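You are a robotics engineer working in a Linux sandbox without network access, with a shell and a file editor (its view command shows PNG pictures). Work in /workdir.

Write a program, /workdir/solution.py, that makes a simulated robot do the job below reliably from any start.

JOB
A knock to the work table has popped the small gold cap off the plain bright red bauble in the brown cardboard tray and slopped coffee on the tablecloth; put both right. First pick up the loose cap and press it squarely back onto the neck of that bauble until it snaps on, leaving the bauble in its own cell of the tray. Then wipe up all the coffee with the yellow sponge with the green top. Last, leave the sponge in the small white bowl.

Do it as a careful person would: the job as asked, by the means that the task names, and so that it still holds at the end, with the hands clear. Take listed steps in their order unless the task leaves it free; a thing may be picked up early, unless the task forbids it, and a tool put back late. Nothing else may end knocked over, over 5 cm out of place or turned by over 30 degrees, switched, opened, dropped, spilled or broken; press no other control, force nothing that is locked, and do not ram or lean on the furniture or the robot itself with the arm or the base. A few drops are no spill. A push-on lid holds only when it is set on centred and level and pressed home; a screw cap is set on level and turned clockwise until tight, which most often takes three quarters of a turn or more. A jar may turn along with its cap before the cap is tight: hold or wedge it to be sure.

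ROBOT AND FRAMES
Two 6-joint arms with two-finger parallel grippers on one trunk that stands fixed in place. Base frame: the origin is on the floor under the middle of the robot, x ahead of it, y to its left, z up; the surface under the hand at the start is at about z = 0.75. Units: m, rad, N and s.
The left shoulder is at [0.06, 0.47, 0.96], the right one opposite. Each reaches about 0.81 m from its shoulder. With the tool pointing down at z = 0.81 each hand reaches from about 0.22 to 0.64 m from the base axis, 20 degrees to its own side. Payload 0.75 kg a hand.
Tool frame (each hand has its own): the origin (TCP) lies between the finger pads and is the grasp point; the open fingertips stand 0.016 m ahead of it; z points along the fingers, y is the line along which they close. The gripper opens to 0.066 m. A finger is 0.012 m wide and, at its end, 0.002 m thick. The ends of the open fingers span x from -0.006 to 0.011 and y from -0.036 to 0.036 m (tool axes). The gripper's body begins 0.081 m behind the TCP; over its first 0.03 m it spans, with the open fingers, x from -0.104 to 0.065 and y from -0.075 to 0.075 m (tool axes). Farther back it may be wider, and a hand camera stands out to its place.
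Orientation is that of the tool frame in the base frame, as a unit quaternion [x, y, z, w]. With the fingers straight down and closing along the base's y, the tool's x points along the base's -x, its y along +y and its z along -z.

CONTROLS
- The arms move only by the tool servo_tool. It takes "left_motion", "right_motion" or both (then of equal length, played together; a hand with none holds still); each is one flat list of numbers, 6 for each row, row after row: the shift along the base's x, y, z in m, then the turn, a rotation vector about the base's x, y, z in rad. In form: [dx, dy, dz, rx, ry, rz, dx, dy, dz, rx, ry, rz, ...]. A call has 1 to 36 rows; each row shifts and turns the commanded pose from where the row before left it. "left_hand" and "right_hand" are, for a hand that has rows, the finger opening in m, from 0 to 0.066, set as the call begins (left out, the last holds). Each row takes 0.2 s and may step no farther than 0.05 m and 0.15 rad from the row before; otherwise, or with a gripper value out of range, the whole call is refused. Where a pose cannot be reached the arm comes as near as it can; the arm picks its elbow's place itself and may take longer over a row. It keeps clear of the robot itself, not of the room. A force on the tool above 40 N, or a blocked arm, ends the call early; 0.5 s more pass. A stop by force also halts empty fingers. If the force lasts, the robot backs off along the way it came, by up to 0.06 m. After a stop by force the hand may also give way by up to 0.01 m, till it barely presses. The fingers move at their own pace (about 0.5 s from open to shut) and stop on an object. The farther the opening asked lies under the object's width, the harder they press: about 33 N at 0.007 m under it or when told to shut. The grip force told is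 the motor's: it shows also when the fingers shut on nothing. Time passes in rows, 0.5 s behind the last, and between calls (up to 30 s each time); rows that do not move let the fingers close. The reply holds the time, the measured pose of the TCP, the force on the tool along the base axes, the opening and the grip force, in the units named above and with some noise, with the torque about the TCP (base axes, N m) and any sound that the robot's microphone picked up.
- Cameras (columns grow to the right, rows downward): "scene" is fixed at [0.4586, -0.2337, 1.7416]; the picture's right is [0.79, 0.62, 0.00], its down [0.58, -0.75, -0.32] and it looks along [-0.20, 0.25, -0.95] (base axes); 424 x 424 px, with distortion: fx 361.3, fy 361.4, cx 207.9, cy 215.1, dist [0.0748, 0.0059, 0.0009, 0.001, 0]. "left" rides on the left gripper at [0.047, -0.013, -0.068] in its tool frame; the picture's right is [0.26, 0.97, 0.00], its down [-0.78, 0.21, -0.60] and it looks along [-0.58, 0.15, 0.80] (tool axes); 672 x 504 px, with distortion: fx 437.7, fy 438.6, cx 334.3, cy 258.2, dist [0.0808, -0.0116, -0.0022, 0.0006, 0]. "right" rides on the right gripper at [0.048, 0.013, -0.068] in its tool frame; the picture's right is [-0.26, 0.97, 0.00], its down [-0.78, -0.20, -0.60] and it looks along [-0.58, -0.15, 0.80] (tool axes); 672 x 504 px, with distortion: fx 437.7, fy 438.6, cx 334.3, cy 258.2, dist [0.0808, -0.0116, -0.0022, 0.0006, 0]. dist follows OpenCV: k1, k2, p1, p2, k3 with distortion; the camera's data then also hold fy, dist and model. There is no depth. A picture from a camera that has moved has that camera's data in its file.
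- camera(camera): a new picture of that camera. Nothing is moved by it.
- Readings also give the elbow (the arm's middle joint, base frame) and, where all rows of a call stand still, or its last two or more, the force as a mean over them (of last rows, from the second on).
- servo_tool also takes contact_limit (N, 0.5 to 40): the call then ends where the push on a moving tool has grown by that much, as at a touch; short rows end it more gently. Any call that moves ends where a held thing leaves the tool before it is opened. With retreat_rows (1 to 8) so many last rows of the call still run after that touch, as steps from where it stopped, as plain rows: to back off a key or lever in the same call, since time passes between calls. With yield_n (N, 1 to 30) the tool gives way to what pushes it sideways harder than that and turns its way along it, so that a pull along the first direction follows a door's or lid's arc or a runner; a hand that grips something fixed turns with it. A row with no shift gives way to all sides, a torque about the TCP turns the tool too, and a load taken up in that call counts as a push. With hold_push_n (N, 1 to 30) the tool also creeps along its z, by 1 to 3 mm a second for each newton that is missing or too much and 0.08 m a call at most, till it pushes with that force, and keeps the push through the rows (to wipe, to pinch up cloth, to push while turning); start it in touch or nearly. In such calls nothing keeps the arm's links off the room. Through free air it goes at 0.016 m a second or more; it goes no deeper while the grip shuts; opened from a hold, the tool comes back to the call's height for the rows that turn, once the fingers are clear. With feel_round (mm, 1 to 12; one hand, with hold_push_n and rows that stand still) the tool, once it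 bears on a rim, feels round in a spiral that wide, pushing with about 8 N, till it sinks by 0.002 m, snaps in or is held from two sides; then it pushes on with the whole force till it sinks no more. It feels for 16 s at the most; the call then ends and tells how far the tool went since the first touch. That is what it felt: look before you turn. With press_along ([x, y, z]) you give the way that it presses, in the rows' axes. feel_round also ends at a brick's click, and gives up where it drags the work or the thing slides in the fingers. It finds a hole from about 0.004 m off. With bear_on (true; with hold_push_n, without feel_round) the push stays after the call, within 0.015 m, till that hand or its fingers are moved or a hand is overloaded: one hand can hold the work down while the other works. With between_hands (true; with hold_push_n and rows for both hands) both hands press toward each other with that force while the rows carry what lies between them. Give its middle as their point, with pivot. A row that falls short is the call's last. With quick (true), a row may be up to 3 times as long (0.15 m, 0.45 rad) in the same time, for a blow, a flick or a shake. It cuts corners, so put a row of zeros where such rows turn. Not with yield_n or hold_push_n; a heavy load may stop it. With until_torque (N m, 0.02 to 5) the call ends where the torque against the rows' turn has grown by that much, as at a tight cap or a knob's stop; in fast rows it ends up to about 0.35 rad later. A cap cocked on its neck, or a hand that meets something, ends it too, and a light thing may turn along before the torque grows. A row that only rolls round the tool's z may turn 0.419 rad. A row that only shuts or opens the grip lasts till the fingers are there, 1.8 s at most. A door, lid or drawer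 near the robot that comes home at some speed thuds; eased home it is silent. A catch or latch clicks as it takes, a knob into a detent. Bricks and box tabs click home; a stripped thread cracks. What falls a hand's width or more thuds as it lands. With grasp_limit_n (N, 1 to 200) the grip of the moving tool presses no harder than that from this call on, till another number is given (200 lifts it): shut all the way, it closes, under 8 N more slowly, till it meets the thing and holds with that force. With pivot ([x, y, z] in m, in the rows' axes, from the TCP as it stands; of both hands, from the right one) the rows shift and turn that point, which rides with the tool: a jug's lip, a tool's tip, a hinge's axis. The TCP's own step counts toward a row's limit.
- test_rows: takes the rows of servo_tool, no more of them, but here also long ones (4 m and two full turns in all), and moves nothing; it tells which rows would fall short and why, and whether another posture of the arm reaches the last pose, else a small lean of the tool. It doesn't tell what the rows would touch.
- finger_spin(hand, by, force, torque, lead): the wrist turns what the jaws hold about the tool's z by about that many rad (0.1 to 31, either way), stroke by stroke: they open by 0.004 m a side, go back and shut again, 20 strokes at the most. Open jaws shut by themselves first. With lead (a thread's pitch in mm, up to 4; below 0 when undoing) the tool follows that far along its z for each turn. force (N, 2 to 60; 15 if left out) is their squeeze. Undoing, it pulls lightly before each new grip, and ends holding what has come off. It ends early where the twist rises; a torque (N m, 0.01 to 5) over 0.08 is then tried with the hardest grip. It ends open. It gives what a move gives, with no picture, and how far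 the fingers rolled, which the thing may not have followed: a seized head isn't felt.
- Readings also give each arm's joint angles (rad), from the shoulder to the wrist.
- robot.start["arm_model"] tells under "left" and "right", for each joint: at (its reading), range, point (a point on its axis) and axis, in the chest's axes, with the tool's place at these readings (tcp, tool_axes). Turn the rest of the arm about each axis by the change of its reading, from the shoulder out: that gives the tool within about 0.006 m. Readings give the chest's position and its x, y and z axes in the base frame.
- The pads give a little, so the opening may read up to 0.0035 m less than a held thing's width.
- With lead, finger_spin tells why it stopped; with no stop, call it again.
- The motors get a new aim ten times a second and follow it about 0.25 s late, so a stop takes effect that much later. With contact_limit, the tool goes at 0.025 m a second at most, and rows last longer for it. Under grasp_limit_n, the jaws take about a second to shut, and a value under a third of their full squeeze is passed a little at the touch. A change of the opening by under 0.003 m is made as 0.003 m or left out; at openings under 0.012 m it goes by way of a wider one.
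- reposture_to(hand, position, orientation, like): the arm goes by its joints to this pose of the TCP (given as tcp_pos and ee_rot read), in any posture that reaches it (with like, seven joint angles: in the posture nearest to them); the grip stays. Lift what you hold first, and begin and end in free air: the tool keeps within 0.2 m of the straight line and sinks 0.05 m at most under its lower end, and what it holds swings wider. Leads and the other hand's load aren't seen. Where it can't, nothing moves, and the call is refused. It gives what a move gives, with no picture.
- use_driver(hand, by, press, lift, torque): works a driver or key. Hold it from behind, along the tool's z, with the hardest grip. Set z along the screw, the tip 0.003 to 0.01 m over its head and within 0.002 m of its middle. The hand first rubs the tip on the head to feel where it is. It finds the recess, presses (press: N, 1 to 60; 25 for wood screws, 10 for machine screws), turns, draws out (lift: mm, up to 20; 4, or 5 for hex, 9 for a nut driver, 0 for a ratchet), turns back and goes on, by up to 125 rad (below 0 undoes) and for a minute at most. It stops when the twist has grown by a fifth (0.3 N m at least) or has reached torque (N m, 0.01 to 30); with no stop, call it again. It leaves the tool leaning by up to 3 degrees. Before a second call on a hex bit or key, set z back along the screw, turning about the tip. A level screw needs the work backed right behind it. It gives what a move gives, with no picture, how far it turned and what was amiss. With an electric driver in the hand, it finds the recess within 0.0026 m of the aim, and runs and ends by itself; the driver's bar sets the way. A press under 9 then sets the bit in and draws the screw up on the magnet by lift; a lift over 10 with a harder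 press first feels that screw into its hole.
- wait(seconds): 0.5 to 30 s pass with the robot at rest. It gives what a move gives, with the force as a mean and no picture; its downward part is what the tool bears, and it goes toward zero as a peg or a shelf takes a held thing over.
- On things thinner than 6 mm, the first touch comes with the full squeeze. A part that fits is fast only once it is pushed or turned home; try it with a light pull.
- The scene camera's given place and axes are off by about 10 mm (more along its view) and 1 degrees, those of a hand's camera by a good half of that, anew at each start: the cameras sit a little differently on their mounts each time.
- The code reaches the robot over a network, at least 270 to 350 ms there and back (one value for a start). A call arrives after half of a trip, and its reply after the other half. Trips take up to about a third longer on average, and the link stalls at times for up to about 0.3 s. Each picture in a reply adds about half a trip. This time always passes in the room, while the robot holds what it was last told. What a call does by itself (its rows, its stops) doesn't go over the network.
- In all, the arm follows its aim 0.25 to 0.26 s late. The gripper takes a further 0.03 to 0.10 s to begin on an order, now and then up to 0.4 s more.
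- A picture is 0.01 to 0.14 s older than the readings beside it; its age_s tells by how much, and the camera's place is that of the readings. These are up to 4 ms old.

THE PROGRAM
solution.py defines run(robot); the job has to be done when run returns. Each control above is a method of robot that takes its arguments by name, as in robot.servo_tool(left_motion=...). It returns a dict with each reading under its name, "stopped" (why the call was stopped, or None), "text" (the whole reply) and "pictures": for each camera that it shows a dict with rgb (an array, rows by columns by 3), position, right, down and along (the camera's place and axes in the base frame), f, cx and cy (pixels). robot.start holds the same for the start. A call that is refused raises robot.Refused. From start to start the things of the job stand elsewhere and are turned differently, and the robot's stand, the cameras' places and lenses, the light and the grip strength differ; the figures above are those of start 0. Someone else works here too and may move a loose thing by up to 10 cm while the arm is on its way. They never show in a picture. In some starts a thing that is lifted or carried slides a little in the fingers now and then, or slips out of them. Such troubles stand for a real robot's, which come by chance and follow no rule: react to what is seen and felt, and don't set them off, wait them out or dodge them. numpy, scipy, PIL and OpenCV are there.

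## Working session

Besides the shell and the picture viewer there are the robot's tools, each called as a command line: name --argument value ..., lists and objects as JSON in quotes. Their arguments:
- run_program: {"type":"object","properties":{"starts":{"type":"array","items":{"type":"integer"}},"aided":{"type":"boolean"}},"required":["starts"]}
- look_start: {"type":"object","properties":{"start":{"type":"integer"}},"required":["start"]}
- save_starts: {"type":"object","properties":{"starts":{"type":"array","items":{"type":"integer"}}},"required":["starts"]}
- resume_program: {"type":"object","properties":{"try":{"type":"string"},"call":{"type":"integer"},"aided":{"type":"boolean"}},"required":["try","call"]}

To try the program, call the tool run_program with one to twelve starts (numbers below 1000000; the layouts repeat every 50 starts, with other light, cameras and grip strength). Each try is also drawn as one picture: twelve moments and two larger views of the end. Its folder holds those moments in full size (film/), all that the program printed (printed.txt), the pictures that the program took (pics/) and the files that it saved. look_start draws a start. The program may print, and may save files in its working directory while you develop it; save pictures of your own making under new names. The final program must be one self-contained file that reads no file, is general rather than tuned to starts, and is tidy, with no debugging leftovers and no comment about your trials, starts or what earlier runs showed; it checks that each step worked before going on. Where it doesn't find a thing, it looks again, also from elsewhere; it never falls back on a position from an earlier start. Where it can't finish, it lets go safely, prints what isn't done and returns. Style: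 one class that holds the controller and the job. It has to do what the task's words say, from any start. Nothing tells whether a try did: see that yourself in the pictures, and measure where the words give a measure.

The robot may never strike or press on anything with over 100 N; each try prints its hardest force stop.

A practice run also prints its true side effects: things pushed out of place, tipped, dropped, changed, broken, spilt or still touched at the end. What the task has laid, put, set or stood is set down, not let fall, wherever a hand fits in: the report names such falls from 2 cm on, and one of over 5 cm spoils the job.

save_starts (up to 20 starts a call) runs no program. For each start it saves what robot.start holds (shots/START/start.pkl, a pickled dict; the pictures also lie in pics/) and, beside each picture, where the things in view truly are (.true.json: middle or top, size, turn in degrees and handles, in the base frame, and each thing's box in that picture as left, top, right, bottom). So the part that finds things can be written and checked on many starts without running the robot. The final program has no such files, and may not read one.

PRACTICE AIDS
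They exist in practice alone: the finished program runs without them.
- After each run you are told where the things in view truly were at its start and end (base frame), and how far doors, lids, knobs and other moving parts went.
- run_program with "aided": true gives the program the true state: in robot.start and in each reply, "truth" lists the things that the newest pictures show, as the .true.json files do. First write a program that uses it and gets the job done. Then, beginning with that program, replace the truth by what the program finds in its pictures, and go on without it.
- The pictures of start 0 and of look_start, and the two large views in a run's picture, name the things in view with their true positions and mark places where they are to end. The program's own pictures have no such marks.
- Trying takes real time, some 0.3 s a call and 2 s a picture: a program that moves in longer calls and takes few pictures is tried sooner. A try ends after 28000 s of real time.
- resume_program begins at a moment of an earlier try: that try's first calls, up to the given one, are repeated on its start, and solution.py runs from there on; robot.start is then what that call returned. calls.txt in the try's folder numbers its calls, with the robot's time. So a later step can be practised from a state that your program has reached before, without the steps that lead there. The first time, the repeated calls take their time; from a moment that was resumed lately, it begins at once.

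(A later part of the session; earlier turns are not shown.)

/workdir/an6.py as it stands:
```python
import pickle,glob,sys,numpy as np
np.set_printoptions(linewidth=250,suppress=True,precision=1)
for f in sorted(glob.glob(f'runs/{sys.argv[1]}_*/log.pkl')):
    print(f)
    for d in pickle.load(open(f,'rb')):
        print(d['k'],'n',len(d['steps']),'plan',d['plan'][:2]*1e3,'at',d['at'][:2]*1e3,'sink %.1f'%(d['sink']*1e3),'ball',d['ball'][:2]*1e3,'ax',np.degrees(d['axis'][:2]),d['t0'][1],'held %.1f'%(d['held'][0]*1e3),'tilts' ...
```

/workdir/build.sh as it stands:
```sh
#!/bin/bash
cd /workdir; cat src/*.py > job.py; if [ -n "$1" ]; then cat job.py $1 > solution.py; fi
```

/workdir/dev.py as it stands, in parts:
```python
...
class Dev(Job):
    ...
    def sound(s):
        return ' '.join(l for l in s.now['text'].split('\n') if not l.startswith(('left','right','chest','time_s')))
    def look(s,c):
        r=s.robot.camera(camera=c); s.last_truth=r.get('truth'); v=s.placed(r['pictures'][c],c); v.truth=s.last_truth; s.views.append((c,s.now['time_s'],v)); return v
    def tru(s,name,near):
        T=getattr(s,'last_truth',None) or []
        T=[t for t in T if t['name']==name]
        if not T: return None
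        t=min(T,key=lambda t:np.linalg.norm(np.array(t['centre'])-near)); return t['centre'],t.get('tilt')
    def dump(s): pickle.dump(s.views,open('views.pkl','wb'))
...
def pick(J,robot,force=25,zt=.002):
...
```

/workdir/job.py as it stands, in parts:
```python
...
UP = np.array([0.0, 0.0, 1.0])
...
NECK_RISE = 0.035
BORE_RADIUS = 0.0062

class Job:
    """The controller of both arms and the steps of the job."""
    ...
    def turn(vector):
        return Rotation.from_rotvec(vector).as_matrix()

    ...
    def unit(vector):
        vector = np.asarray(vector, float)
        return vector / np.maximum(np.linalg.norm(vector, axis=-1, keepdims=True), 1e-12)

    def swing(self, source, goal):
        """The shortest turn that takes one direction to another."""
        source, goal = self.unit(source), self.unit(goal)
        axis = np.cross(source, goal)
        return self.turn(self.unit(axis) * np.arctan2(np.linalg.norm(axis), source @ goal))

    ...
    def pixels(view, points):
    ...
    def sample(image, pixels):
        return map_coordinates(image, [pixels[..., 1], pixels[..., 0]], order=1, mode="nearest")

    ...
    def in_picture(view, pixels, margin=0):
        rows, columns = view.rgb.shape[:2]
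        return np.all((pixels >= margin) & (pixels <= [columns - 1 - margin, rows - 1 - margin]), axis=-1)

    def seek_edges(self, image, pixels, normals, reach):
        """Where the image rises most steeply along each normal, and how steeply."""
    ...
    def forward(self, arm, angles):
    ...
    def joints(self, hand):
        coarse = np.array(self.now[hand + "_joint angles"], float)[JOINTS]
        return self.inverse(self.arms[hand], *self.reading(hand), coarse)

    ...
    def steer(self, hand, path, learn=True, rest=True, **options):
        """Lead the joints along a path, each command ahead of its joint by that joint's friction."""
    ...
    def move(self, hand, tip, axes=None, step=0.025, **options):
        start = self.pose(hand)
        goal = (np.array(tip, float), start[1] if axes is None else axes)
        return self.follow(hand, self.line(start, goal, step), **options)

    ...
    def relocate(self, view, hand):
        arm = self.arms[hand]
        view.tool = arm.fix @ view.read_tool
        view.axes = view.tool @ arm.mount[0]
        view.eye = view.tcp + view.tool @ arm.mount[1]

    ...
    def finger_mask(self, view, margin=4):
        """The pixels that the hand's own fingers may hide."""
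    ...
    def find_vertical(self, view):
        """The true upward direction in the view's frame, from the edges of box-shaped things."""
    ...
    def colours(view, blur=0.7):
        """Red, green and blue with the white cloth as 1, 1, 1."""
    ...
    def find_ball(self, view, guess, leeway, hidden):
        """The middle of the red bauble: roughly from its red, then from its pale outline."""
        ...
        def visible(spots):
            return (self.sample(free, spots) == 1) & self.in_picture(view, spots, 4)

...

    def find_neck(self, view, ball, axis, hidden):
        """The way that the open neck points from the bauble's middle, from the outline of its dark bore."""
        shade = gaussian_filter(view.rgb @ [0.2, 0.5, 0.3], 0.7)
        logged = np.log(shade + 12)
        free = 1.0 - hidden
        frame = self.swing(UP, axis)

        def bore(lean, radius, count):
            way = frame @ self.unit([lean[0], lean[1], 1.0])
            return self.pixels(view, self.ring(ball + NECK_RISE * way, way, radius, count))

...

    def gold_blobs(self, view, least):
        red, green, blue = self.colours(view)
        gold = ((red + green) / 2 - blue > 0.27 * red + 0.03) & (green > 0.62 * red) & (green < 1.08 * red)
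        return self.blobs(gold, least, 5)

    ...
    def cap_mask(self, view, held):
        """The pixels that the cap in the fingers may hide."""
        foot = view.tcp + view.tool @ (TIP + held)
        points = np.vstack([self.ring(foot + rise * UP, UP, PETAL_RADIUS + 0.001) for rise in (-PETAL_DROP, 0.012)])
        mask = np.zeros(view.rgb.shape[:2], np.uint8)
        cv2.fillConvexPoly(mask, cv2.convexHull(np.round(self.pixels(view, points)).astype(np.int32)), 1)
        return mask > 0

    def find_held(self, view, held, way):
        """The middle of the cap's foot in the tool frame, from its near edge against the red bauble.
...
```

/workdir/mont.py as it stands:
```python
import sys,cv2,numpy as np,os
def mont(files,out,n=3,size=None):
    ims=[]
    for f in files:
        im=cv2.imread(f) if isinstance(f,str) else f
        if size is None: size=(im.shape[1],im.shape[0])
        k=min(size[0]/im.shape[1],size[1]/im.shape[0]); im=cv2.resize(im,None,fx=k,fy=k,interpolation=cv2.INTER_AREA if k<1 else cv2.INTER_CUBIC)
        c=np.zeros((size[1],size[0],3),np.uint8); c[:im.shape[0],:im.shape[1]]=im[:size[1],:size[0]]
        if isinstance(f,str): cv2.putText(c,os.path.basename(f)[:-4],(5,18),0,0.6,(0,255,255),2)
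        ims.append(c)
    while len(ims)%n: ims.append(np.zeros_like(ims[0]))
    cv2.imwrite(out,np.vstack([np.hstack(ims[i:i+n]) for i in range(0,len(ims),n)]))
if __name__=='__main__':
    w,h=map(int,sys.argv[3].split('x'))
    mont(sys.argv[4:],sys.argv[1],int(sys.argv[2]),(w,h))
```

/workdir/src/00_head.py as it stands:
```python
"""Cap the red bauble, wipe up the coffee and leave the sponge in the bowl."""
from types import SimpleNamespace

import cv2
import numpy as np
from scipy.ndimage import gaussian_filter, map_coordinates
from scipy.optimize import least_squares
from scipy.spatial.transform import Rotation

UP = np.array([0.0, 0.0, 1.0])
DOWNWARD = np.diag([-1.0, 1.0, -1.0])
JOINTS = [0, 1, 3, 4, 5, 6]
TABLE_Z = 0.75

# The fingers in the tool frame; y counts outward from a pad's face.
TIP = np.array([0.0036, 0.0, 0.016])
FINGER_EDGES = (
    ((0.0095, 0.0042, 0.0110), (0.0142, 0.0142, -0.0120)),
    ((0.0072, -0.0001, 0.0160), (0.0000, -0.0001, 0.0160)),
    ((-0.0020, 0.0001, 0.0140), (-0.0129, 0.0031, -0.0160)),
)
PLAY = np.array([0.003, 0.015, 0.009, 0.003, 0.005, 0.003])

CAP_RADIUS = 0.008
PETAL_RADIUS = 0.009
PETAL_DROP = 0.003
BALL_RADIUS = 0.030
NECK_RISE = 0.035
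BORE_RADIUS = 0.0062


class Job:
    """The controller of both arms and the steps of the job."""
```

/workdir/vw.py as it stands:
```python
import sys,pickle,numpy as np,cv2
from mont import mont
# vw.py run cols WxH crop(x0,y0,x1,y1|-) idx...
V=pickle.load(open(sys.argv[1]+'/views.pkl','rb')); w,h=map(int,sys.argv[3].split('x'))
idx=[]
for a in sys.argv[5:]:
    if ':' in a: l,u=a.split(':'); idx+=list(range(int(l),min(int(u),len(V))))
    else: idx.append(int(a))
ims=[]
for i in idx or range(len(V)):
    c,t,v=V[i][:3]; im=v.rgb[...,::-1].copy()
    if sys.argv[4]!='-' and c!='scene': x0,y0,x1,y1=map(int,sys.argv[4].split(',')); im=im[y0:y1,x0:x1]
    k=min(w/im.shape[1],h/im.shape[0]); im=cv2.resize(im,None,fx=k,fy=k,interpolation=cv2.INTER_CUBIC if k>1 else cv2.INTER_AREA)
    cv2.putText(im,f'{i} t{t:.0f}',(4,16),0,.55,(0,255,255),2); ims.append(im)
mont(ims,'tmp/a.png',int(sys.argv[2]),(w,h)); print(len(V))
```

View /workdir/tmp/a.png

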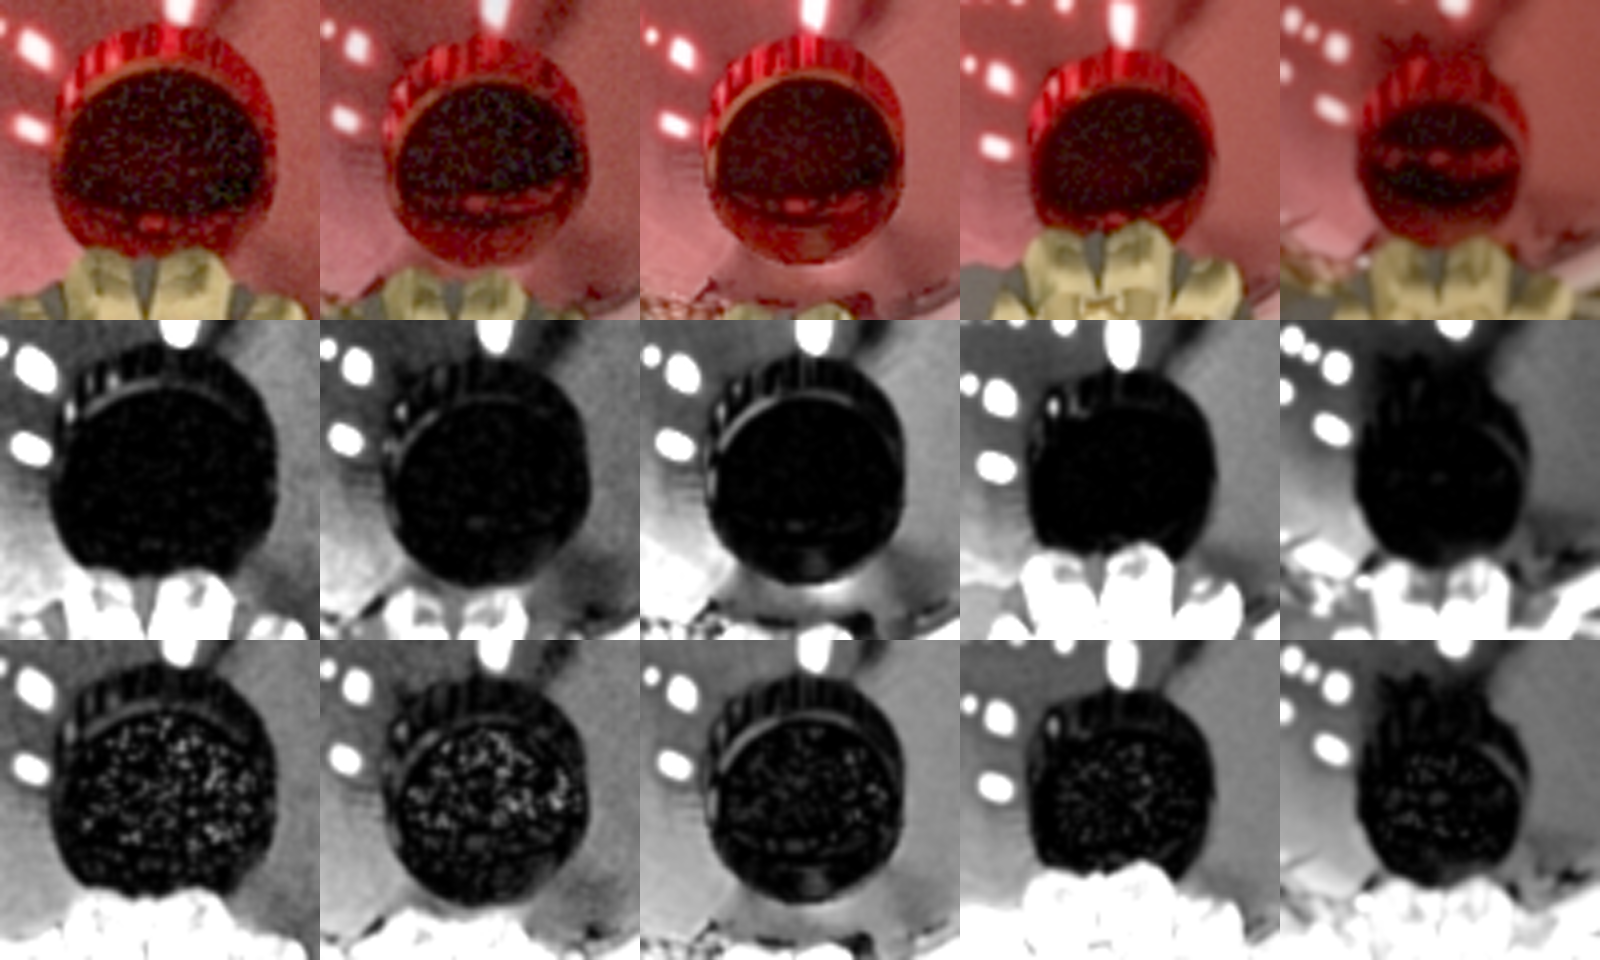

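```bash
cd /workdir && python3 an6.py 015; python3 an6.py 016; tail -5 runs/015_start0/printed.txt; grep -c . runs/015_start0/printed.txt
```

```text
runs/016_start0/log.pkl
0 n 10 plan [0.3 1.8] at [-0.7  2.4] sink 0.0 ball [-0.2 -0.2] ax [0.9 0.2] 0 held -0.1 tilts 0 0 0.828 
1 n 4 plan [-0.1  0.5] at [-0.2  0.9] sink 0.1 ball [ 0.  -0.1] ax [ 0.7 -0.1] 0 held -0.4 tilts 1 1 0.828 
2 n 3 plan [ 0.4 -0.2] at [ 1.  -0.3] sink 0.2 ball [-0.3 -0.1] ax [-0.5  0.8] 1 held -0.4 tilts 1 1 0.828 
3 n 10 plan [-0.3  0.4] at [0.5 0.1] sink 0.2 ball [-0.2  0. ] ax [-0.6  1. ] 1 held -0.4 tilts 0 1 0.828 
4 n 2 plan [-0.2  0.5] at [0.9 0.7] sink 0.4 ball [-0.3 -0.3] ax [-4.3 -0.6] 1 held -0.4 tilts 1 1 0.828 
5 n 5 plan [ 0.1 -0.2] at [-0.1 -0.2] sink 0.1 ball [-0. -0.] ax [-0.3  0.4] 1 held -0.4 tilts 0 1 0.828 
6 n 2 plan [0.1 0.4] at [0.2 0.1] sink 0.1 ball [-0.7 -0.1] ax [-1.   0.6] 1 held -0.4 tilts 0 2 0.828 
7 n 3 plan [-0.  -0.1] at [0.4 0.1] sink 0.5 ball [-1.  -0.3] ax [-5.4 -0.6] 3 held -0.4 tilts 1 2 0.828 
8 n 8 plan [-0.  -0.2] at [-0.1 -0.5] sink 0.2 ball [-0.9 -0.1] ax [-1.2  0.3] 2 held -0.4 tilts 0 2 0.828 
9 n 4 plan [ 0.2 -0.3] at [ 0.4 -0.5] sink 0.5 ball [-0.8 -0. ] ax [-4.5 -0.2] 2 held -0.4 tilts 1 1 0.828 
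runs/016_start1/log.pkl
runs/016_start3/log.pkl
0 n 6 plan [-0.   1.3] at [-1.4  1.5] sink 0.0 ball [-0.   0.1] ax [0.1 0.2] 0 held 0.3 tilts 0 0 0.828 
1 n 2 plan [0.1 0.2] at [0.2 0.3] sink -0.3 ball [-0.  -0.2] ax [ 0.5 -0.3] 1 held -0.1 tilts 1 1 0.828 
2 n 4 plan [ 0.2 -0.2] at [0.2 0.2] sink 0.3 ball [ 0.2 -0.2] ax [ 0.3 -0.5] 1 held -0.1 tilts 0 1 0.828 
3 n 10 plan [ 0.8 -0.3] at [ 0.8 -0.3] sink 0.1 ball [-0.1  0.1] ax [-0.   0.3] 0 held -0.1 tilts 2 1 0.828 
5 0 aim [0.1 0.1] got [-0.2 -0.4 -0.2] ball [-1.3 -0.2 -0.4] held [-0.3 -0.2  0.7] F 4.0  ([0.423, 0.327, 0.828], 1) ([0.423, 0.328, 0.786], 3)
6 2 aim [0.  0.2] got [-1.1  0.4 -3.3] ball [-1.2 -0.2 -0.1] held [-0.4 -0.2  0.7] F 0.8  ([0.421, 0.329, 0.825], 2) ([0.423, 0.328, 0.786], 3)
7 2 aim [-0.2 -0. ] got [-0.4  0.5 -0.3] ball [-1.1  0.3 -0.3] held [-0.5 -0.2  0.7] F 1.1  ([0.422, 0.328, 0.828], 1) ([0.422, 0.329, 0.786], 4)
8 7 aim [-0.1  0.2] got [-1.2  0.9 -2.9] ball [-1.4  0.8 -0. ] held [-0.5 -0.2  0.7] F 0.5  ([0.421, 0.331, 0.825], 2) ([0.423, 0.329, 0.786], 5)
9 4 aim [ 0.  -0.1] got [ 0.7  0.9 -0.7] ball [-0.4  0.9 -0.5] held [-0.5 -0.2  0.7] F 3.2  ([0.423, 0.33, 0.827], 2) ([0.423, 0.329, 0.786], 4)
14
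```

```bash
cd /workdir && python3 - <<'E'
import re
s=open('src/30_close.py').read()
a=s.index('    def find_neck'); b=s.index('    def gold_blobs')
new='''    def find_neck(self, view, ball, hidden):
        """The way that the open neck points from the bauble's middle.

        Its far rim shows dark against the bauble's pale sheen, its near rim red against the black bore.
        """
        red, green, blue = self.colours(view, 0.7)
        free = 1.0 - cv2.dilate(hidden.astype(np.uint8), np.ones((5, 5), np.uint8))
        toward = np.arctan2(*(view.eye - ball)[1::-1])
        arcs = []
        for image, radius, middle, span, floor in (((green + blue) / 2, NECK_RADIUS, toward + np.pi, 1.65, 0.05),
                                                   (red, BORE_RADIUS, toward, 1.2, 0.15)):
            angle = middle + np.linspace(-span, span, 36)
            arcs.append((image, radius * np.c_[np.cos(angle), np.sin(angle), 0 * angle], floor))

        def rim(leans, spokes):
            turns = self.turn(np.cross(UP, np.c_[leans, np.zeros(len(leans))]))
            return self.pixels(view, ball + (spokes + NECK_RISE * UP) @ turns.transpose(0, 2, 1))

        leans = (np.indices((51, 51)).reshape(2, -1).T - 25) * 0.015
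        score = np.zeros(len(leans))
        for image, spokes, floor in arcs:
            inner, outer = rim(leans, 0.88 * spokes), rim(leans, 1.12 * spokes)
            rise = np.log((self.sample(image, outer) + floor) / (self.sample(image, inner) + floor))
            score += np.sum(np.clip(rise, -0.3, 0.6) * self.sample(free, outer), axis=1)
        lean = leans[score.argmax()]
        for reach in (2.0, 1.5):
            found = []
            for image, spokes, floor in arcs:
                outline = rim([lean], spokes)[0]
                normals = self.unit(rim([lean], 1.1 * spokes)[0] - outline)
                spots, steep = self.seek_edges(image, outline, normals, reach)
                keep = (steep > 0.15 * floor) & (self.sample(free, spots) == 1) & self.in_picture(view, spots, 2)
                found.append((spokes[keep], spots[keep], normals[keep]))
            if min(len(part[0]) for part in found) < 10:
                return None
            spokes, spots, normals = (np.vstack(part) for part in zip(*found))
            fit = least_squares(lambda x: np.sum((rim([x], spokes)[0] - spots) * normals, axis=1), lean,
                                loss="soft_l1", f_scale=0.3, x_scale=0.02)
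            lean = fit.x
        share = np.sum(np.abs(fit.fun) < 0.7) / 72
        self.dbg = (found, rim, lean)
        return SimpleNamespace(axis=self.turn(np.cross(UP, [*lean, 0])) @ UP, share=share) if share > 0.4 else None

'''
open('src/30_close.py','w').write(s[:a]+new+s[b:])
s=open('src/00_head.py').read()
s=s.replace('BORE_RADIUS = 0.0062','NECK_RADIUS = 0.0068\nBORE_RADIUS = 0.0060')
open('src/00_head.py','w').write(s)
E
./build.sh; cat > t9.py <<'E'
import pickle,numpy as np,cv2,sys
from job import *
from mont import mont
J=Job.__new__(Job); np.set_printoptions(linewidth=200,suppress=True,precision=2)
ims=[]
for run,idx in (('016_start0',(3,4,5,8,17,26)),('016_start1',(3,4,5)),('016_start3',(3,4,5,8)),('014_start2',(3,4)),('014_start4',(3,4)),('014_start1',(3,)),('014_start3',(3,))):
  V=pickle.load(open(f'runs/{run}/views.pkl','rb'))
  for i in idx:
    v=V[i][2]
    red=np.array([t for t in v.truth if t['name']=='plain bauble'][0]['centre'])-[0,0,.002]
    hid=J.finger_mask(v)|J.cap_mask(v,np.array([0,0,.001])); b=J.find_ball(v,red,.02,hid)
    if b is None: print(run,i,'noball'); continue
    n=J.find_neck(v,b.centre,hid)
    if n is None: print(run,i,'none'); continue
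    found,rim,lean=J.dbg
    def res(x): return np.concatenate([np.sum((rim([x[:2]],f[0]*k)[0]-f[1])*f[2],1) for f,k in zip(found,x[2:])])
    x=least_squares(res,np.r_[lean,1,1],loss='soft_l1',f_scale=.3).x
    print(run,i,'axis',np.degrees(n.axis[:2]),'share %.2f'%n.share,'free',np.degrees(x[:2]),x[2:]*[NECK_RADIUS*1e3,BORE_RADIUS*1e3],'d %.0f'%(1e3*np.linalg.norm(v.eye-b.centre)),[len(f[0]) for f in found])
E
python3 t9.py
```

```text
016_start0 3 axis [-0.32 -0.34] share 0.64 free [-0.01 -0.25] [6.6  6.15] d 173 [36, 35]
016_start0 4 none
016_start0 5 axis [0.06 0.04] share 0.54 free [0.29 0.06] [6.63 6.12] d 141 [12, 36]
016_start0 8 axis [-0.19 -0.2 ] share 0.51 free [-0.17 -0.23] [6.67 6.  ] d 138 [16, 34]
016_start0 17 axis [-1.66 -0.61] share 0.47 free [-1.08 -0.49] [6.68 6.36] d 138 [23, 36]
016_start0 26 axis [-2.94 -0.22] share 0.50 free [-2.77 -0.16] [6.75 6.12] d 139 [24, 36]
016_start1 3 axis [-0.83 -0.23] share 0.72 free [-0.23 -0.16] [6.46 6.29] d 188 [35, 36]
016_start1 4 axis [-0.28  0.19] share 0.50 free [0.3  0.05] [6.41 6.33] d 161 [13, 36]
016_start1 5 axis [-0.3  0.1] share 0.54 free [-0.46 -0.03] [6.65 5.88] d 151 [18, 36]
016_start3 3 axis [-0.99 -0.61] share 0.79 free [-0.47 -0.42] [6.51 6.29] d 191 [34, 35]
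016_start3 4 none
016_start3 5 axis [-0.5  -0.22] share 0.81 free [-0.44 -0.21] [6.64 5.96] d 155 [36, 34]
016_start3 8 axis [-0.12 -0.61] share 0.60 free [-0.03 -0.62] [6.62 6.04] d 152 [16, 36]
014_start2 3 axis [-0.49 -0.89] share 0.64 free [-0.22 -0.49] [6.34 6.15] d 187 [33, 35]
014_start2 4 none
014_start4 3 none
014_start4 4 none
014_start1 3 axis [-0.51 -0.52] share 0.69 free [-0.16 -0.45] [6.54 6.15] d 187 [36, 36]
014_start3 3 axis [-0.21 -0.48] share 0.86 free [ 0.34 -0.43] [6.46 6.26] d 191 [36, 35]
```

```bash
cd /workdir && sed -i 's/NECK_RADIUS = 0.0068/NECK_RADIUS = 0.0066/; s/BORE_RADIUS = 0.0060/BORE_RADIUS = 0.00615/' src/00_head.py && cat > devtouch.py <<'E'
def run(robot):
    J=Dev(robot); h='left'; arm=J.arms[h]; rng=np.random.default_rng(1); log=[]
    try:
        red,held=pick(J,robot,force=40); X=np.array([1.,0,0]); b=None
        def see(lee=0):
            v=J.look(h); hid=J.finger_mask(v)|J.cap_mask(v,held)
            g=b.centre if b else red
            return v,(J.find_ball(v,g,lee,hid) or J.find_ball(v,g,.01,hid) or b),hid
        v,b,hid=see(.02); r=J.find_vertical(v); arm.fix=J.swing(r.up,UP)@arm.fix; J.relocate(v,h)
        axis=UP; ball0=b.centre
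        def foot(q):
            p,R,Jm=J.forward(arm,q); o=arm.fix@R@(TIP+held)
            return p+o, Jm[:3]+np.cross(Jm[3:].T,o).T
        for k in range(16):
            J.move(h,b.centre+axis*NECK_RISE+[.004,0,.038]-DOWNWARD@held,DOWNWARD)
            v,b,hid=see(0 if k else .01); n=J.find_neck(v,b.centre,hid); t0=J.tru('plain bauble',red)
            if n is None: print('no neck',k); continue
            axis=n.axis
            if axis[2]<np.cos(np.radians(9)): print('tilted',axis); break
            J.move(h,b.centre+axis*NECK_RISE+[.001,-.0007,.004 if k else .006]-DOWNWARD@held,DOWNWARD)
            v,b,hid=see(); nh=J.find_held(v,held,X); held=held if nh is None else nh
            mouth=b.centre+axis*NECK_RISE; aim=mouth+(np.r_[rng.normal(size=2)*.0003,0] if k else [0,.0015,0]); steps=[]
            for i in range(8):
                q=J.joints(h); f,Jm=foot(q); land=f+Jm[:,1]*(aim[2]-f[2])/Jm[2,1]
                A=Jm[:2,[0,4]]-np.outer(Jm[:2,1],Jm[2,[0,4]])/Jm[2,1]
                d=np.zeros(6); d[[0,4]]=np.linalg.solve(A,(aim-land)[:2]); size=d*np.linalg.norm(Jm,axis=0)
                gap=f[2]-aim[2]; steps.append(np.r_[size[[0,4]],gap]*1e3)
                if np.abs(size).max()>.003 or not .0015<gap<.008: J.move(h,aim-Jm[:,1]/-Jm[2,1]*.004-DOWNWARD@held,DOWNWARD); continue
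                d[np.abs(size)<.0004]=0
                if not d.any(): break
                J.steer(h,[q+d/2,q+d])
            q=J.joints(h); f,Jm=foot(q); d=np.zeros(6); d[1]=(aim[2]-.006-f[2])/Jm[2,1]; land=f+Jm[:,1]*(aim[2]-f[2])/Jm[2,1]
            J.steer(h,[q+d*s for s in (.2,.4,.55,.7,.85,1)],learn=False); F=J.now['left_force']; snd=J.sound()
            q2=J.joints(h); f,Jm=foot(q2)
            if k==0:
                ray=TIP+held-arm.mount[1]; held=held+ray/ray[2]*(f[2]-mouth[2])*[1,0,1]; f,Jm=foot(q2)
            at=f+Jm[:,1]*(aim[2]-f[2])/Jm[2,1]
            v,b2,hid=see(); log.append(dict(k=k,steps=steps,plan=land-mouth,at=at-mouth,sink=(f-mouth)[2],ball=b.centre-ball0,roll=b2.centre-b.centre,axis=axis,held=held,dq=q2-q-d,snd=snd,cap=J.tru('bauble cap',red+[0,0,.04]),tb=J.tru('plain bauble',red),t0=t0,share=n.share,F=F,iv=len(J.views)-1))
            d[1]=(aim[2]+.005-f[2])/Jm[2,1]
            J.steer(h,[q2+d*s for s in (.33,.67,1)],learn=False)
    finally: J.dump(); pickle.dump(log,open('log.pkl','wb'))
E
cat devbase.py devcap.py devtouch.py > dev.py; ./build.sh dev.py
cat > an6.py <<'E'
import pickle,glob,sys,numpy as np
np.set_printoptions(linewidth=250,suppress=True,precision=1,floatmode='fixed',sign=' ')
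for f in sorted(glob.glob(f'runs/{sys.argv[1]}_*/log.pkl')):
    print(f)
    for d in pickle.load(open(f,'rb')):
        print('%2d'%d['k'],len(d['steps']),'plan',d['plan'][:2]*1e3,'at',d['at'][:2]*1e3,'sink %4.1f'%(d['sink']*1e3),'roll',d['roll'][:2]*1e3,'ax',np.degrees(d['axis'][:2]),'h %.1f'%(d['held'][0]*1e3),d['cap'][1],d['tb'][1],'F%.0f'%d['F'][2],d['snd'])
E
```

```text
(no output)
```

run_program --starts '[0,1,3,4]' --aided true

```text
start 0: the program ran to its end; ended at 234 s after 133 calls; force stops 0; side effects: plain bauble/cap is still touched; sponge was laid on the spill, not wiped over it; picture: runs/017_start0/film.png
truly, at the start (base frame, m): plain bauble middle [0.424, 0.328, 0.786], turned -90.0 degrees; sponge middle [0.34, -0.234, 0.766]; weighing bowl middle [0.496, -0.226, 0.774], turned 166.0 degrees; bauble cap middle [0.424, 0.184, 0.823], turned -90.0 degrees; bauble cap middle [0.424, 0.256, 0.823], turned -90.0 degrees; bauble cap middle [0.424, 0.112, 0.823], turned -90.0 degrees; bauble cap middle [0.496, 0.184, 0.823], turned -90.0 degrees; plain bauble middle [0.424, 0.184, 0.786], turned -90.0 degrees; bauble cap middle [0.496, 0.256, 0.823], turned -90.0 degrees; plain bauble middle [0.424, 0.256, 0.786], turned -90.0 degrees; plain bauble middle [0.424, 0.112, 0.786], turned -90.0 degrees; bauble cap middle [0.496, 0.328, 0.823], turned -90.0 degrees; plain bauble middle [0.496, 0.184, 0.786], turned -90.0 degrees; plain bauble middle [0.496, 0.256, 0.786], turned -90.0 degrees; bauble tray middle [0.46, 0.22, 0.764], turned -90.0 degrees; kitchen scale tare button middle [0.589, -0.105, 0.769], slid to -0.0 (shut 0.0, open 0.002)
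truly, at the end (base frame, m): plain bauble middle [0.419, 0.331, 0.786], turned -94.0 degrees; sponge middle [0.34, -0.234, 0.766]; weighing bowl middle [0.496, -0.226, 0.774], turned 166.0 degrees; bauble cap middle [0.43, 0.332, 0.866], turned -91.0 degrees; bauble cap middle [0.495, 0.328, 0.823], turned -90.0 degrees; bauble cap middle [0.424, 0.255, 0.823], turned -90.0 degrees; plain bauble middle [0.495, 0.328, 0.786], turned -90.0 degrees; bauble cap middle [0.496, 0.256, 0.823], turned -90.0 degrees; plain bauble middle [0.424, 0.255, 0.786], turned -90.0 degrees; plain bauble middle [0.496, 0.256, 0.786], turned -90.0 degrees; bauble cap middle [0.424, 0.183, 0.823], turned -90.0 degrees; bauble tray middle [0.46, 0.219, 0.764], turned -90.0 degrees; bauble cap middle [0.496, 0.184, 0.823], turned -90.0 degrees; plain bauble middle [0.424, 0.183, 0.786], turned -90.0 degrees; plain bauble middle [0.496, 0.184, 0.786], turned -90.0 degrees; clear acrylic blank middle [0.595, 0.285, 0.751], turned -90.0 degrees
truly, parts that move: kitchen scale tare button slides from 0 (shut) to 2 (open) mm: -0 at the start, -0 to -0 on the way, -0 at the end; turntable switch slides from 0 (shut) to 14 (open) mm: 0 at the start, 0 to 0 on the way, 0 at the end
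grip 0.0146 33.0 held [-0.6  0.   2.7]
no neck 13
no neck 14
no neck 15

start 1: the program ran to its end; ended at 296 s after 163 calls; force stops 0; side effects: plain bauble/cap is still touched; sponge was laid on the spill, not wiped over it; picture: runs/017_start1/film.png
truly, at the start (base frame, m): plain bauble middle [0.324, 0.278, 0.786], turned -90.0 degrees; sponge middle [0.263, -0.196, 0.766]; weighing bowl middle [0.414, -0.275, 0.774], turned -97.0 degrees; bauble cap middle [0.324, 0.134, 0.823], turned -90.0 degrees; bauble cap middle [0.324, 0.062, 0.823], turned -90.0 degrees; bauble cap middle [0.396, 0.134, 0.823], turned -90.0 degrees; bauble cap middle [0.324, 0.206, 0.823], turned -90.0 degrees; bauble cap middle [0.396, 0.206, 0.823], turned -90.0 degrees; plain bauble middle [0.324, 0.134, 0.786], turned -90.0 degrees; plain bauble middle [0.324, 0.062, 0.786], turned -90.0 degrees; plain bauble middle [0.396, 0.134, 0.786], turned -90.0 degrees; plain bauble middle [0.324, 0.206, 0.786], turned -90.0 degrees; plain bauble middle [0.396, 0.206, 0.786], turned -90.0 degrees; bauble cap middle [0.396, 0.278, 0.823], turned -90.0 degrees; bauble tray middle [0.36, 0.17, 0.764], turned -90.0 degrees; turntable switch middle [0.478, 0.107, 0.767], slid to 0.0 (shut 0.0, open 0.014)
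truly, at the end (base frame, m): plain bauble middle [0.318, 0.282, 0.786], turned -87.0 degrees; sponge middle [0.263, -0.196, 0.766]; weighing bowl middle [0.414, -0.275, 0.774], turned -97.0 degrees; bauble cap middle [0.318, 0.28, 0.832], turned -105.0 degrees; bauble cap middle [0.323, 0.206, 0.823], turned -90.0 degrees; bauble cap middle [0.395, 0.278, 0.823], turned -90.0 degrees; plain bauble middle [0.323, 0.206, 0.786], turned -90.0 degrees; plain bauble middle [0.395, 0.278, 0.786], turned -90.0 degrees; bauble cap middle [0.395, 0.206, 0.823], turned -90.0 degrees; plain bauble middle [0.395, 0.207, 0.786], turned -90.0 degrees; bauble tray middle [0.359, 0.17, 0.764], turned -90.0 degrees; bauble cap middle [0.323, 0.134, 0.823], turned -90.0 degrees; plain bauble middle [0.323, 0.134, 0.786], turned -90.0 degrees; bauble cap middle [0.395, 0.134, 0.823], turned -90.0 degrees; plain bauble middle [0.395, 0.135, 0.786], turned -90.0 degrees; clear acrylic blank middle [0.495, 0.235, 0.751], turned -90.0 degrees
truly, parts that move: turntable switch slides from 0 (shut) to 14 (open) mm: 0 at the start, 0 to 0 on the way, 0 at the end; kitchen scale tare button slides from 0 (shut) to 2 (open) mm: -0 at the start, -0 to -0 on the way, -0 at the end
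grip 0.0147 26.5 held [-0.1  0.   2.2]

start 3: the program ran to its end; ended at 119 s after 64 calls; force stops 0; side effects: plain bauble/cap is still touched; sponge was laid on the spill, not wiped over it; picture: runs/017_start3/film.png
truly, at the start (base frame, m): plain bauble middle [0.374, 0.278, 0.786], turned -90.0 degrees; sponge middle [0.33, -0.394, 0.766]; weighing bowl middle [0.463, -0.268, 0.774], turned -166.0 degrees; bauble cap middle [0.374, 0.062, 0.823], turned -90.0 degrees; bauble cap middle [0.374, 0.134, 0.823], turned -90.0 degrees; bauble cap middle [0.374, 0.206, 0.823], turned -90.0 degrees; plain bauble middle [0.374, 0.062, 0.786], turned -90.0 degrees; plain bauble middle [0.374, 0.134, 0.786], turned -90.0 degrees; bauble cap middle [0.446, 0.134, 0.823], turned -90.0 degrees; bauble cap middle [0.29, 0.02, 0.759], turned -90.0 degrees; plain bauble middle [0.374, 0.206, 0.786], turned -90.0 degrees; bauble cap middle [0.446, 0.206, 0.823], turned -90.0 degrees; plain bauble middle [0.446, 0.134, 0.786], turned -90.0 degrees; bauble tray middle [0.41, 0.17, 0.764], turned -90.0 degrees; plain bauble middle [0.446, 0.206, 0.786], turned -90.0 degrees; bauble cap middle [0.446, 0.278, 0.823], turned -90.0 degrees
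truly, at the end (base frame, m): plain bauble middle [0.369, 0.281, 0.786], turned -83.0 degrees; sponge middle [0.33, -0.394, 0.766]; weighing bowl middle [0.463, -0.268, 0.774], turned -166.0 degrees; bauble cap middle [0.381, 0.28, 0.867], turned -110.0 degrees; bauble cap middle [0.446, 0.278, 0.823], turned -90.0 degrees; bauble cap middle [0.374, 0.206, 0.823], turned -90.0 degrees; plain bauble middle [0.446, 0.278, 0.786], turned -90.0 degrees; bauble cap middle [0.446, 0.206, 0.823], turned -90.0 degrees; plain bauble middle [0.374, 0.206, 0.786], turned -90.0 degrees; plain bauble middle [0.446, 0.206, 0.786], turned -90.0 degrees; bauble cap middle [0.374, 0.134, 0.823], turned -90.0 degrees; bauble tray middle [0.409, 0.17, 0.764], turned -90.0 degrees; bauble cap middle [0.446, 0.134, 0.823], turned -90.0 degrees; plain bauble middle [0.374, 0.134, 0.786], turned -90.0 degrees; plain bauble middle [0.446, 0.134, 0.786], turned -90.0 degrees; clear acrylic blank middle [0.545, 0.235, 0.751], turned -90.0 degrees
truly, parts that move: turntable switch slides from 0 (shut) to 14 (open) mm: 0 at the start, 0 to 0 on the way, 0 at the end
grip 0.0147 27.7 held [0.1 0.  2.5]
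tilted [ 0.2 -0.   1. ]

start 4: the program ran to its end; ended at 223 s after 123 calls; force stops 0; side effects: plain bauble/cap is still touched; sponge was laid on the spill, not wiped over it; picture: runs/017_start4/film.png
truly, at the start (base frame, m): plain bauble middle [0.374, 0.278, 0.786], turned -90.0 degrees; sponge middle [0.301, -0.216, 0.766]; weighing bowl middle [0.412, -0.337, 0.774], turned -7.0 degrees; bauble cap middle [0.374, 0.134, 0.823], turned -90.0 degrees; bauble cap middle [0.374, 0.062, 0.823], turned -90.0 degrees; bauble cap middle [0.374, 0.206, 0.823], turned -90.0 degrees; bauble cap middle [0.446, 0.134, 0.823], turned -90.0 degrees; plain bauble middle [0.374, 0.134, 0.786], turned -90.0 degrees; plain bauble middle [0.374, 0.062, 0.786], turned -90.0 degrees; bauble cap middle [0.446, 0.206, 0.823], turned -90.0 degrees; plain bauble middle [0.374, 0.206, 0.786], turned -90.0 degrees; bauble cap middle [0.29, 0.02, 0.759], turned -90.0 degrees; plain bauble middle [0.446, 0.134, 0.786], turned -90.0 degrees; plain bauble middle [0.446, 0.206, 0.786], turned -90.0 degrees; bauble cap middle [0.446, 0.278, 0.823], turned -90.0 degrees; bauble tray middle [0.41, 0.17, 0.764], turned -90.0 degrees
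truly, at the end (base frame, m): plain bauble middle [0.368, 0.28, 0.786], turned -80.0 degrees; sponge middle [0.301, -0.216, 0.766]; weighing bowl middle [0.412, -0.337, 0.774], turned -7.0 degrees; bauble cap middle [0.374, 0.279, 0.834], turned -80.0 degrees; bauble cap middle [0.444, 0.278, 0.823], turned -90.0 degrees; bauble cap middle [0.373, 0.206, 0.823], turned -90.0 degrees; plain bauble middle [0.444, 0.278, 0.786], turned -90.0 degrees; plain bauble middle [0.373, 0.206, 0.786], turned -90.0 degrees; bauble cap middle [0.445, 0.206, 0.823], turned -90.0 degrees; plain bauble middle [0.445, 0.206, 0.786], turned -90.0 degrees; bauble tray middle [0.409, 0.17, 0.764], turned -90.0 degrees; bauble cap middle [0.373, 0.134, 0.823], turned -90.0 degrees; plain bauble middle [0.373, 0.134, 0.786], turned -90.0 degrees; bauble cap middle [0.445, 0.134, 0.823], turned -90.0 degrees; plain bauble middle [0.445, 0.134, 0.786], turned -90.0 degrees; clear acrylic blank middle [0.545, 0.235, 0.751], turned -90.0 degrees
truly, parts that move: turntable switch slides from 0 (shut) to 14 (open) mm: 0 at the start, 0 to 0 on the way, 0 at the end; kitchen scale tare button slides from 0 (shut) to 2 (open) mm: -0 at the start, -0 to -0 on the way, -0 at the end; turntable plate turns from 0 (shut) to 360 (open) degrees: 0 at the start, 0 to 0 on the way, 0 at the end; engraver switch slides from 0 (shut) to 14 (open) mm: 0 at the start, 0 to 0 on the way, 0 at the end
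grip 0.0148 33.0 held [-0.2  0.   2.3]
no neck 8
no neck 11
no neck 12
no neck 13
no neck 14
```

```bash
cd /workdir && python3 an6.py 017
```

```text
runs/017_start0/log.pkl
 0 2 plan [ 0.2  1.4] at [-0.4  1.3] sink  0.0 roll [ 0.2 -0.2] ax [-0.4 -0.2] h -0.2 2 1 F2 
 1 2 plan [-0.1  0.7] at [ 0.8  0.3] sink -0.6 roll [-0.1  0.1] ax [ 1.1 -0.9] h -0.6 2 1 F6 
 2 3 plan [-0.0 -0.6] at [ 3.3 -1.2] sink -0.4 roll [ 1.3  0.0] ax [ 0.7 -0.8] h -0.6 3 3 F8 
 3 1 plan [ 0.2 -0.1] at [ 1.0  0.3] sink -0.3 roll [-0.4  0.6] ax [ 2.8 -0.9] h -0.6 5 3 F3 
 4 2 plan [-0.1 -0.2] at [-0.7  0.1] sink -3.3 roll [-0.5 -0.1] ax [ 2.0  0.2] h -0.6 5 2 F-0 
 5 2 plan [-0.3 -0.1] at [ 0.5 -0.5] sink -3.7 roll [ 0.0 -0.1] ax [ 1.6  0.9] h -0.6 5 3 F2 
 6 3 plan [ 0.2 -0.3] at [ 0.3 -0.6] sink -0.1 roll [-0.9 -0.1] ax [ 2.6  0.6] h -0.4 5 2 F6 
 7 1 plan [-0.3 -0.3] at [ 1.3  0.1] sink -0.9 roll [-0.2  0.9] ax [ 1.1  0.3] h -0.6 5 2 F5 
 8 3 plan [-0.3  0.4] at [-0.0  0.3] sink -3.5 roll [-0.4 -0.1] ax [ 0.7  1.5] h -0.6 5 2 F2 
 9 7 plan [-0.0  0.1] at [-0.6  0.2] sink -1.0 roll [-0.6  0.2] ax [ 0.9  2.0] h -0.6 10 3 F3 
10 2 plan [-0.0  0.2] at [ 0.3 -0.3] sink -4.2 roll [-3.5  1.5] ax [-0.3  2.7] h -0.5 11 6 F3 
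11 3 plan [-0.1  0.0] at [ 0.3  1.1] sink -0.4 roll [-0.4  0.6] ax [ 6.0 -0.2] h -0.4 10 7 F4 
12 5 plan [ 0.6 -0.1] at [ 1.2  0.2] sink -0.4 roll [-0.5  0.5] ax [ 6.0  1.1] h -0.4 10 7 F3 
runs/017_start1/log.pkl
 0 2 plan [ 0.2  1.6] at [-2.4  2.3] sink  0.0 roll [-1.0  1.0] ax [-0.1 -0.2] h 0.8 26 3 F3 
 1 3 plan [ 0.0  0.4] at [ 0.8  0.8] sink -0.4 roll [-0.2  0.4] ax [-1.5  0.9] h 0.4 28 2 F7 
 2 5 plan [ 0.2 -0.8] at [ 0.2 -0.8] sink -1.4 roll [-0.7 -0.1] ax [-1.3  1.3] h -0.0 27 3 F7 
 3 2 plan [-0.0  0.1] at [-0.0 -0.3] sink -2.3 roll [-0.7  0.0] ax [-2.1  0.5] h -0.6 21 3 F4 
 4 3 plan [-0.1  0.5] at [ 1.0  0.4] sink -3.0 roll [-0.2  0.4] ax [-3.1  0.0] h -0.4 15 3 F3 
 5 3 plan [ 0.5 -0.0] at [ 0.5  0.1] sink -3.5 roll [-0.9  0.0] ax [-0.2 -0.0] h -0.7 27 2 F3 
 6 1 plan [ 0.2  0.4] at [ 0.8  0.4] sink -3.6 roll [-2.2  0.9] ax [-1.8  0.2] h -1.8 27 6 F2 
 7 2 plan [-0.3  0.2] at [-0.3 -1.2] sink -4.0 roll [-0.3  0.1] ax [-5.3  1.2] h -1.8 12 6 F3 
 8 2 plan [-0.4  0.2] at [-0.5  0.9] sink -2.9 roll [-0.1  0.6] ax [-5.8  1.0] h -2.7 12 6 F0 
 9 3 plan [ 0.3  0.0] at [-0.0  0.1] sink -2.5 roll [-0.5  0.0] ax [-5.9  1.8] h -1.9 2 8 F2 
10 6 plan [-0.3 -0.5] at [-0.7 -0.6] sink -2.1 roll [ 0.4  0.1] ax [-7.4  2.3] h -1.8 9 7 F4 
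11 4 plan [ 0.0  0.2] at [ 0.4 -0.2] sink -4.9 roll [-1.3  2.4] ax [-6.3  2.2] h -1.6 1 6 F2 
12 4 plan [ 0.6  0.0] at [-0.1  0.5] sink -4.4 roll [-1.0  0.8] ax [-4.9 -0.6] h -1.9 1 6 F-1 
13 3 plan [-1.2 -0.6] at [-1.4 -0.6] sink  0.6 roll [-0.2  0.4] ax [-5.1 -0.1] h -0.7 5 5 F10 
14 8 plan [ 0.1  0.0] at [ 0.6  0.0] sink -3.3 roll [-0.4  0.7] ax [-5.9  0.5] h -1.0 2 5 F3 
15 2 plan [-0.2  0.3] at [ 0.6 -0.6] sink -4.2 roll [-0.2  0.3] ax [-3.4  0.0] h -1.4 2 4 F2 
runs/017_start3/log.pkl
 0 5 plan [-0.3  1.8] at [-0.5  0.9] sink  0.0 roll [ 0.5 -0.7] ax [-0.1 -0.0] h 0.3 1 2 F9 
 1 3 plan [ 0.2  0.1] at [ 1.0  0.8] sink -0.9 roll [-0.6  0.8] ax [ 1.1 -1.8] h -0.0 6 1 F6 
 2 3 plan [ 0.0 -0.4] at [ 1.3 -0.5] sink -0.6 roll [ 0.1  0.7] ax [ 0.9 -0.2] h -0.1 4 1 F8 
 3 5 plan [-0.3  0.0] at [ 0.3  0.2] sink -0.8 roll [-0.2  0.5] ax [ 1.2  0.6] h -0.1 5 2 F6 
 4 3 plan [ 0.3  0.3] at [ 0.9 -0.2] sink -4.8 roll [-5.8  2.2] ax [ 0.5  1.8] h -0.1 14 10 F-1 
runs/017_start4/log.pkl
 0 3 plan [-0.2  1.8] at [-0.5  1.7] sink  0.0 roll [ 0.2  0.0] ax [-0.1 -0.6] h 0.2 1 1 F2 
 1 2 plan [-0.0  0.7] at [ 0.1  0.7] sink -4.1 roll [-3.8  1.7] ax [ 0.2 -0.8] h -0.2 9 7 F1 
 2 2 plan [ 0.3 -0.1] at [ 1.4  0.1] sink -0.5 roll [-0.2  0.9] ax [ 7.1 -0.7] h -0.2 9 7 F7 
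 3 4 plan [ 0.3  0.1] at [ 1.7 -0.4] sink -0.9 roll [-0.2  0.3] ax [ 7.6  0.7] h -0.2 11 7 F4 
 4 2 plan [-0.3 -0.1] at [-0.7  0.5] sink -0.5 roll [ 0.1  0.8] ax [ 7.2  0.7] h -0.3 6 8 F4 
 5 3 plan [-0.3  0.0] at [-0.6 -0.9] sink -3.9 roll [-0.6 -0.0] ax [ 7.9  1.9] h -0.3 6 7 F-1 
 6 2 plan [ 0.1  0.4] at [ 0.2  0.6] sink -3.7 roll [-0.2  0.1] ax [ 7.3  0.8] h -0.3 6 7 F1 
 7 2 plan [-0.5 -0.1] at [-0.1 -0.9] sink -3.9 roll [-0.5  0.1] ax [ 6.9  0.8] h -0.3 6 7 F0 
 9 8 plan [-0.5 -0.0] at [-0.2  0.7] sink -3.5 roll [-0.0  0.6] ax [ 6.6  0.0] h -0.2 6 6 F1 
10 2 plan [ 0.3  0.1] at [ 1.1  0.8] sink -0.7 roll [-0.0  0.4] ax [ 5.8 -0.2] h -0.2 8 6 F5 
15 2 plan [ 0.1 -0.1] at [ 0.1 -0.2] sink -4.0 roll [-0.4  0.2] ax [ 6.0  0.9] h -0.3 8 6 F2 
```

```bash
cd /workdir
python3 - <<'E'
import pickle,glob,re,numpy as np
for f in sorted(glob.glob('runs/01[67]_*/log.pkl')):
    L=pickle.load(open(f,'rb'))
    if L: print(f,re.findall(r'held.*',open(f.replace('log.pkl','printed.txt')).read())[0],np.round(L[0]['held']*1e3,1),[round(d['sink']*1e3,1) for d in L[1:6]])
E
python3 vw.py runs/017_start1 4 380x380 240,90,440,290 4 5 7 8 16 19 31 37
```

```text
runs/016_start0/log.pkl held [-0.5  0.   1.7] [-0.1  0.  -0.1] [np.float64(0.1), np.float64(0.2), np.float64(0.2), np.float64(0.4), np.float64(0.1)]
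runs/016_start3/log.pkl held [0.3 0.  1.4] [ 0.3  0.  -0.2] [np.float64(-0.3), np.float64(0.3), np.float64(0.1)]
runs/017_start0/log.pkl held [-0.6  0.   2.7] [-0.2  0.   0.8] [np.float64(-0.6), np.float64(-0.4), np.float64(-0.3), np.float64(-3.3), np.float64(-3.7)]
runs/017_start1/log.pkl held [-0.1  0.   2.2] [ 0.8  0.  -0.7] [np.float64(-0.4), np.float64(-1.4), np.float64(-2.3), np.float64(-3.0), np.float64(-3.5)]
runs/017_start3/log.pkl held [0.1 0.  2.5] [0.3 0.  0.6] [np.float64(-0.9), np.float64(-0.6), np.float64(-0.8), np.float64(-4.8)]
runs/017_start4/log.pkl held [-0.2  0.   2.3] [0.2 0.  0.9] [np.float64(-4.1), np.float64(-0.5), np.float64(-0.9), np.float64(-0.5), np.float64(-3.9)]
52
```

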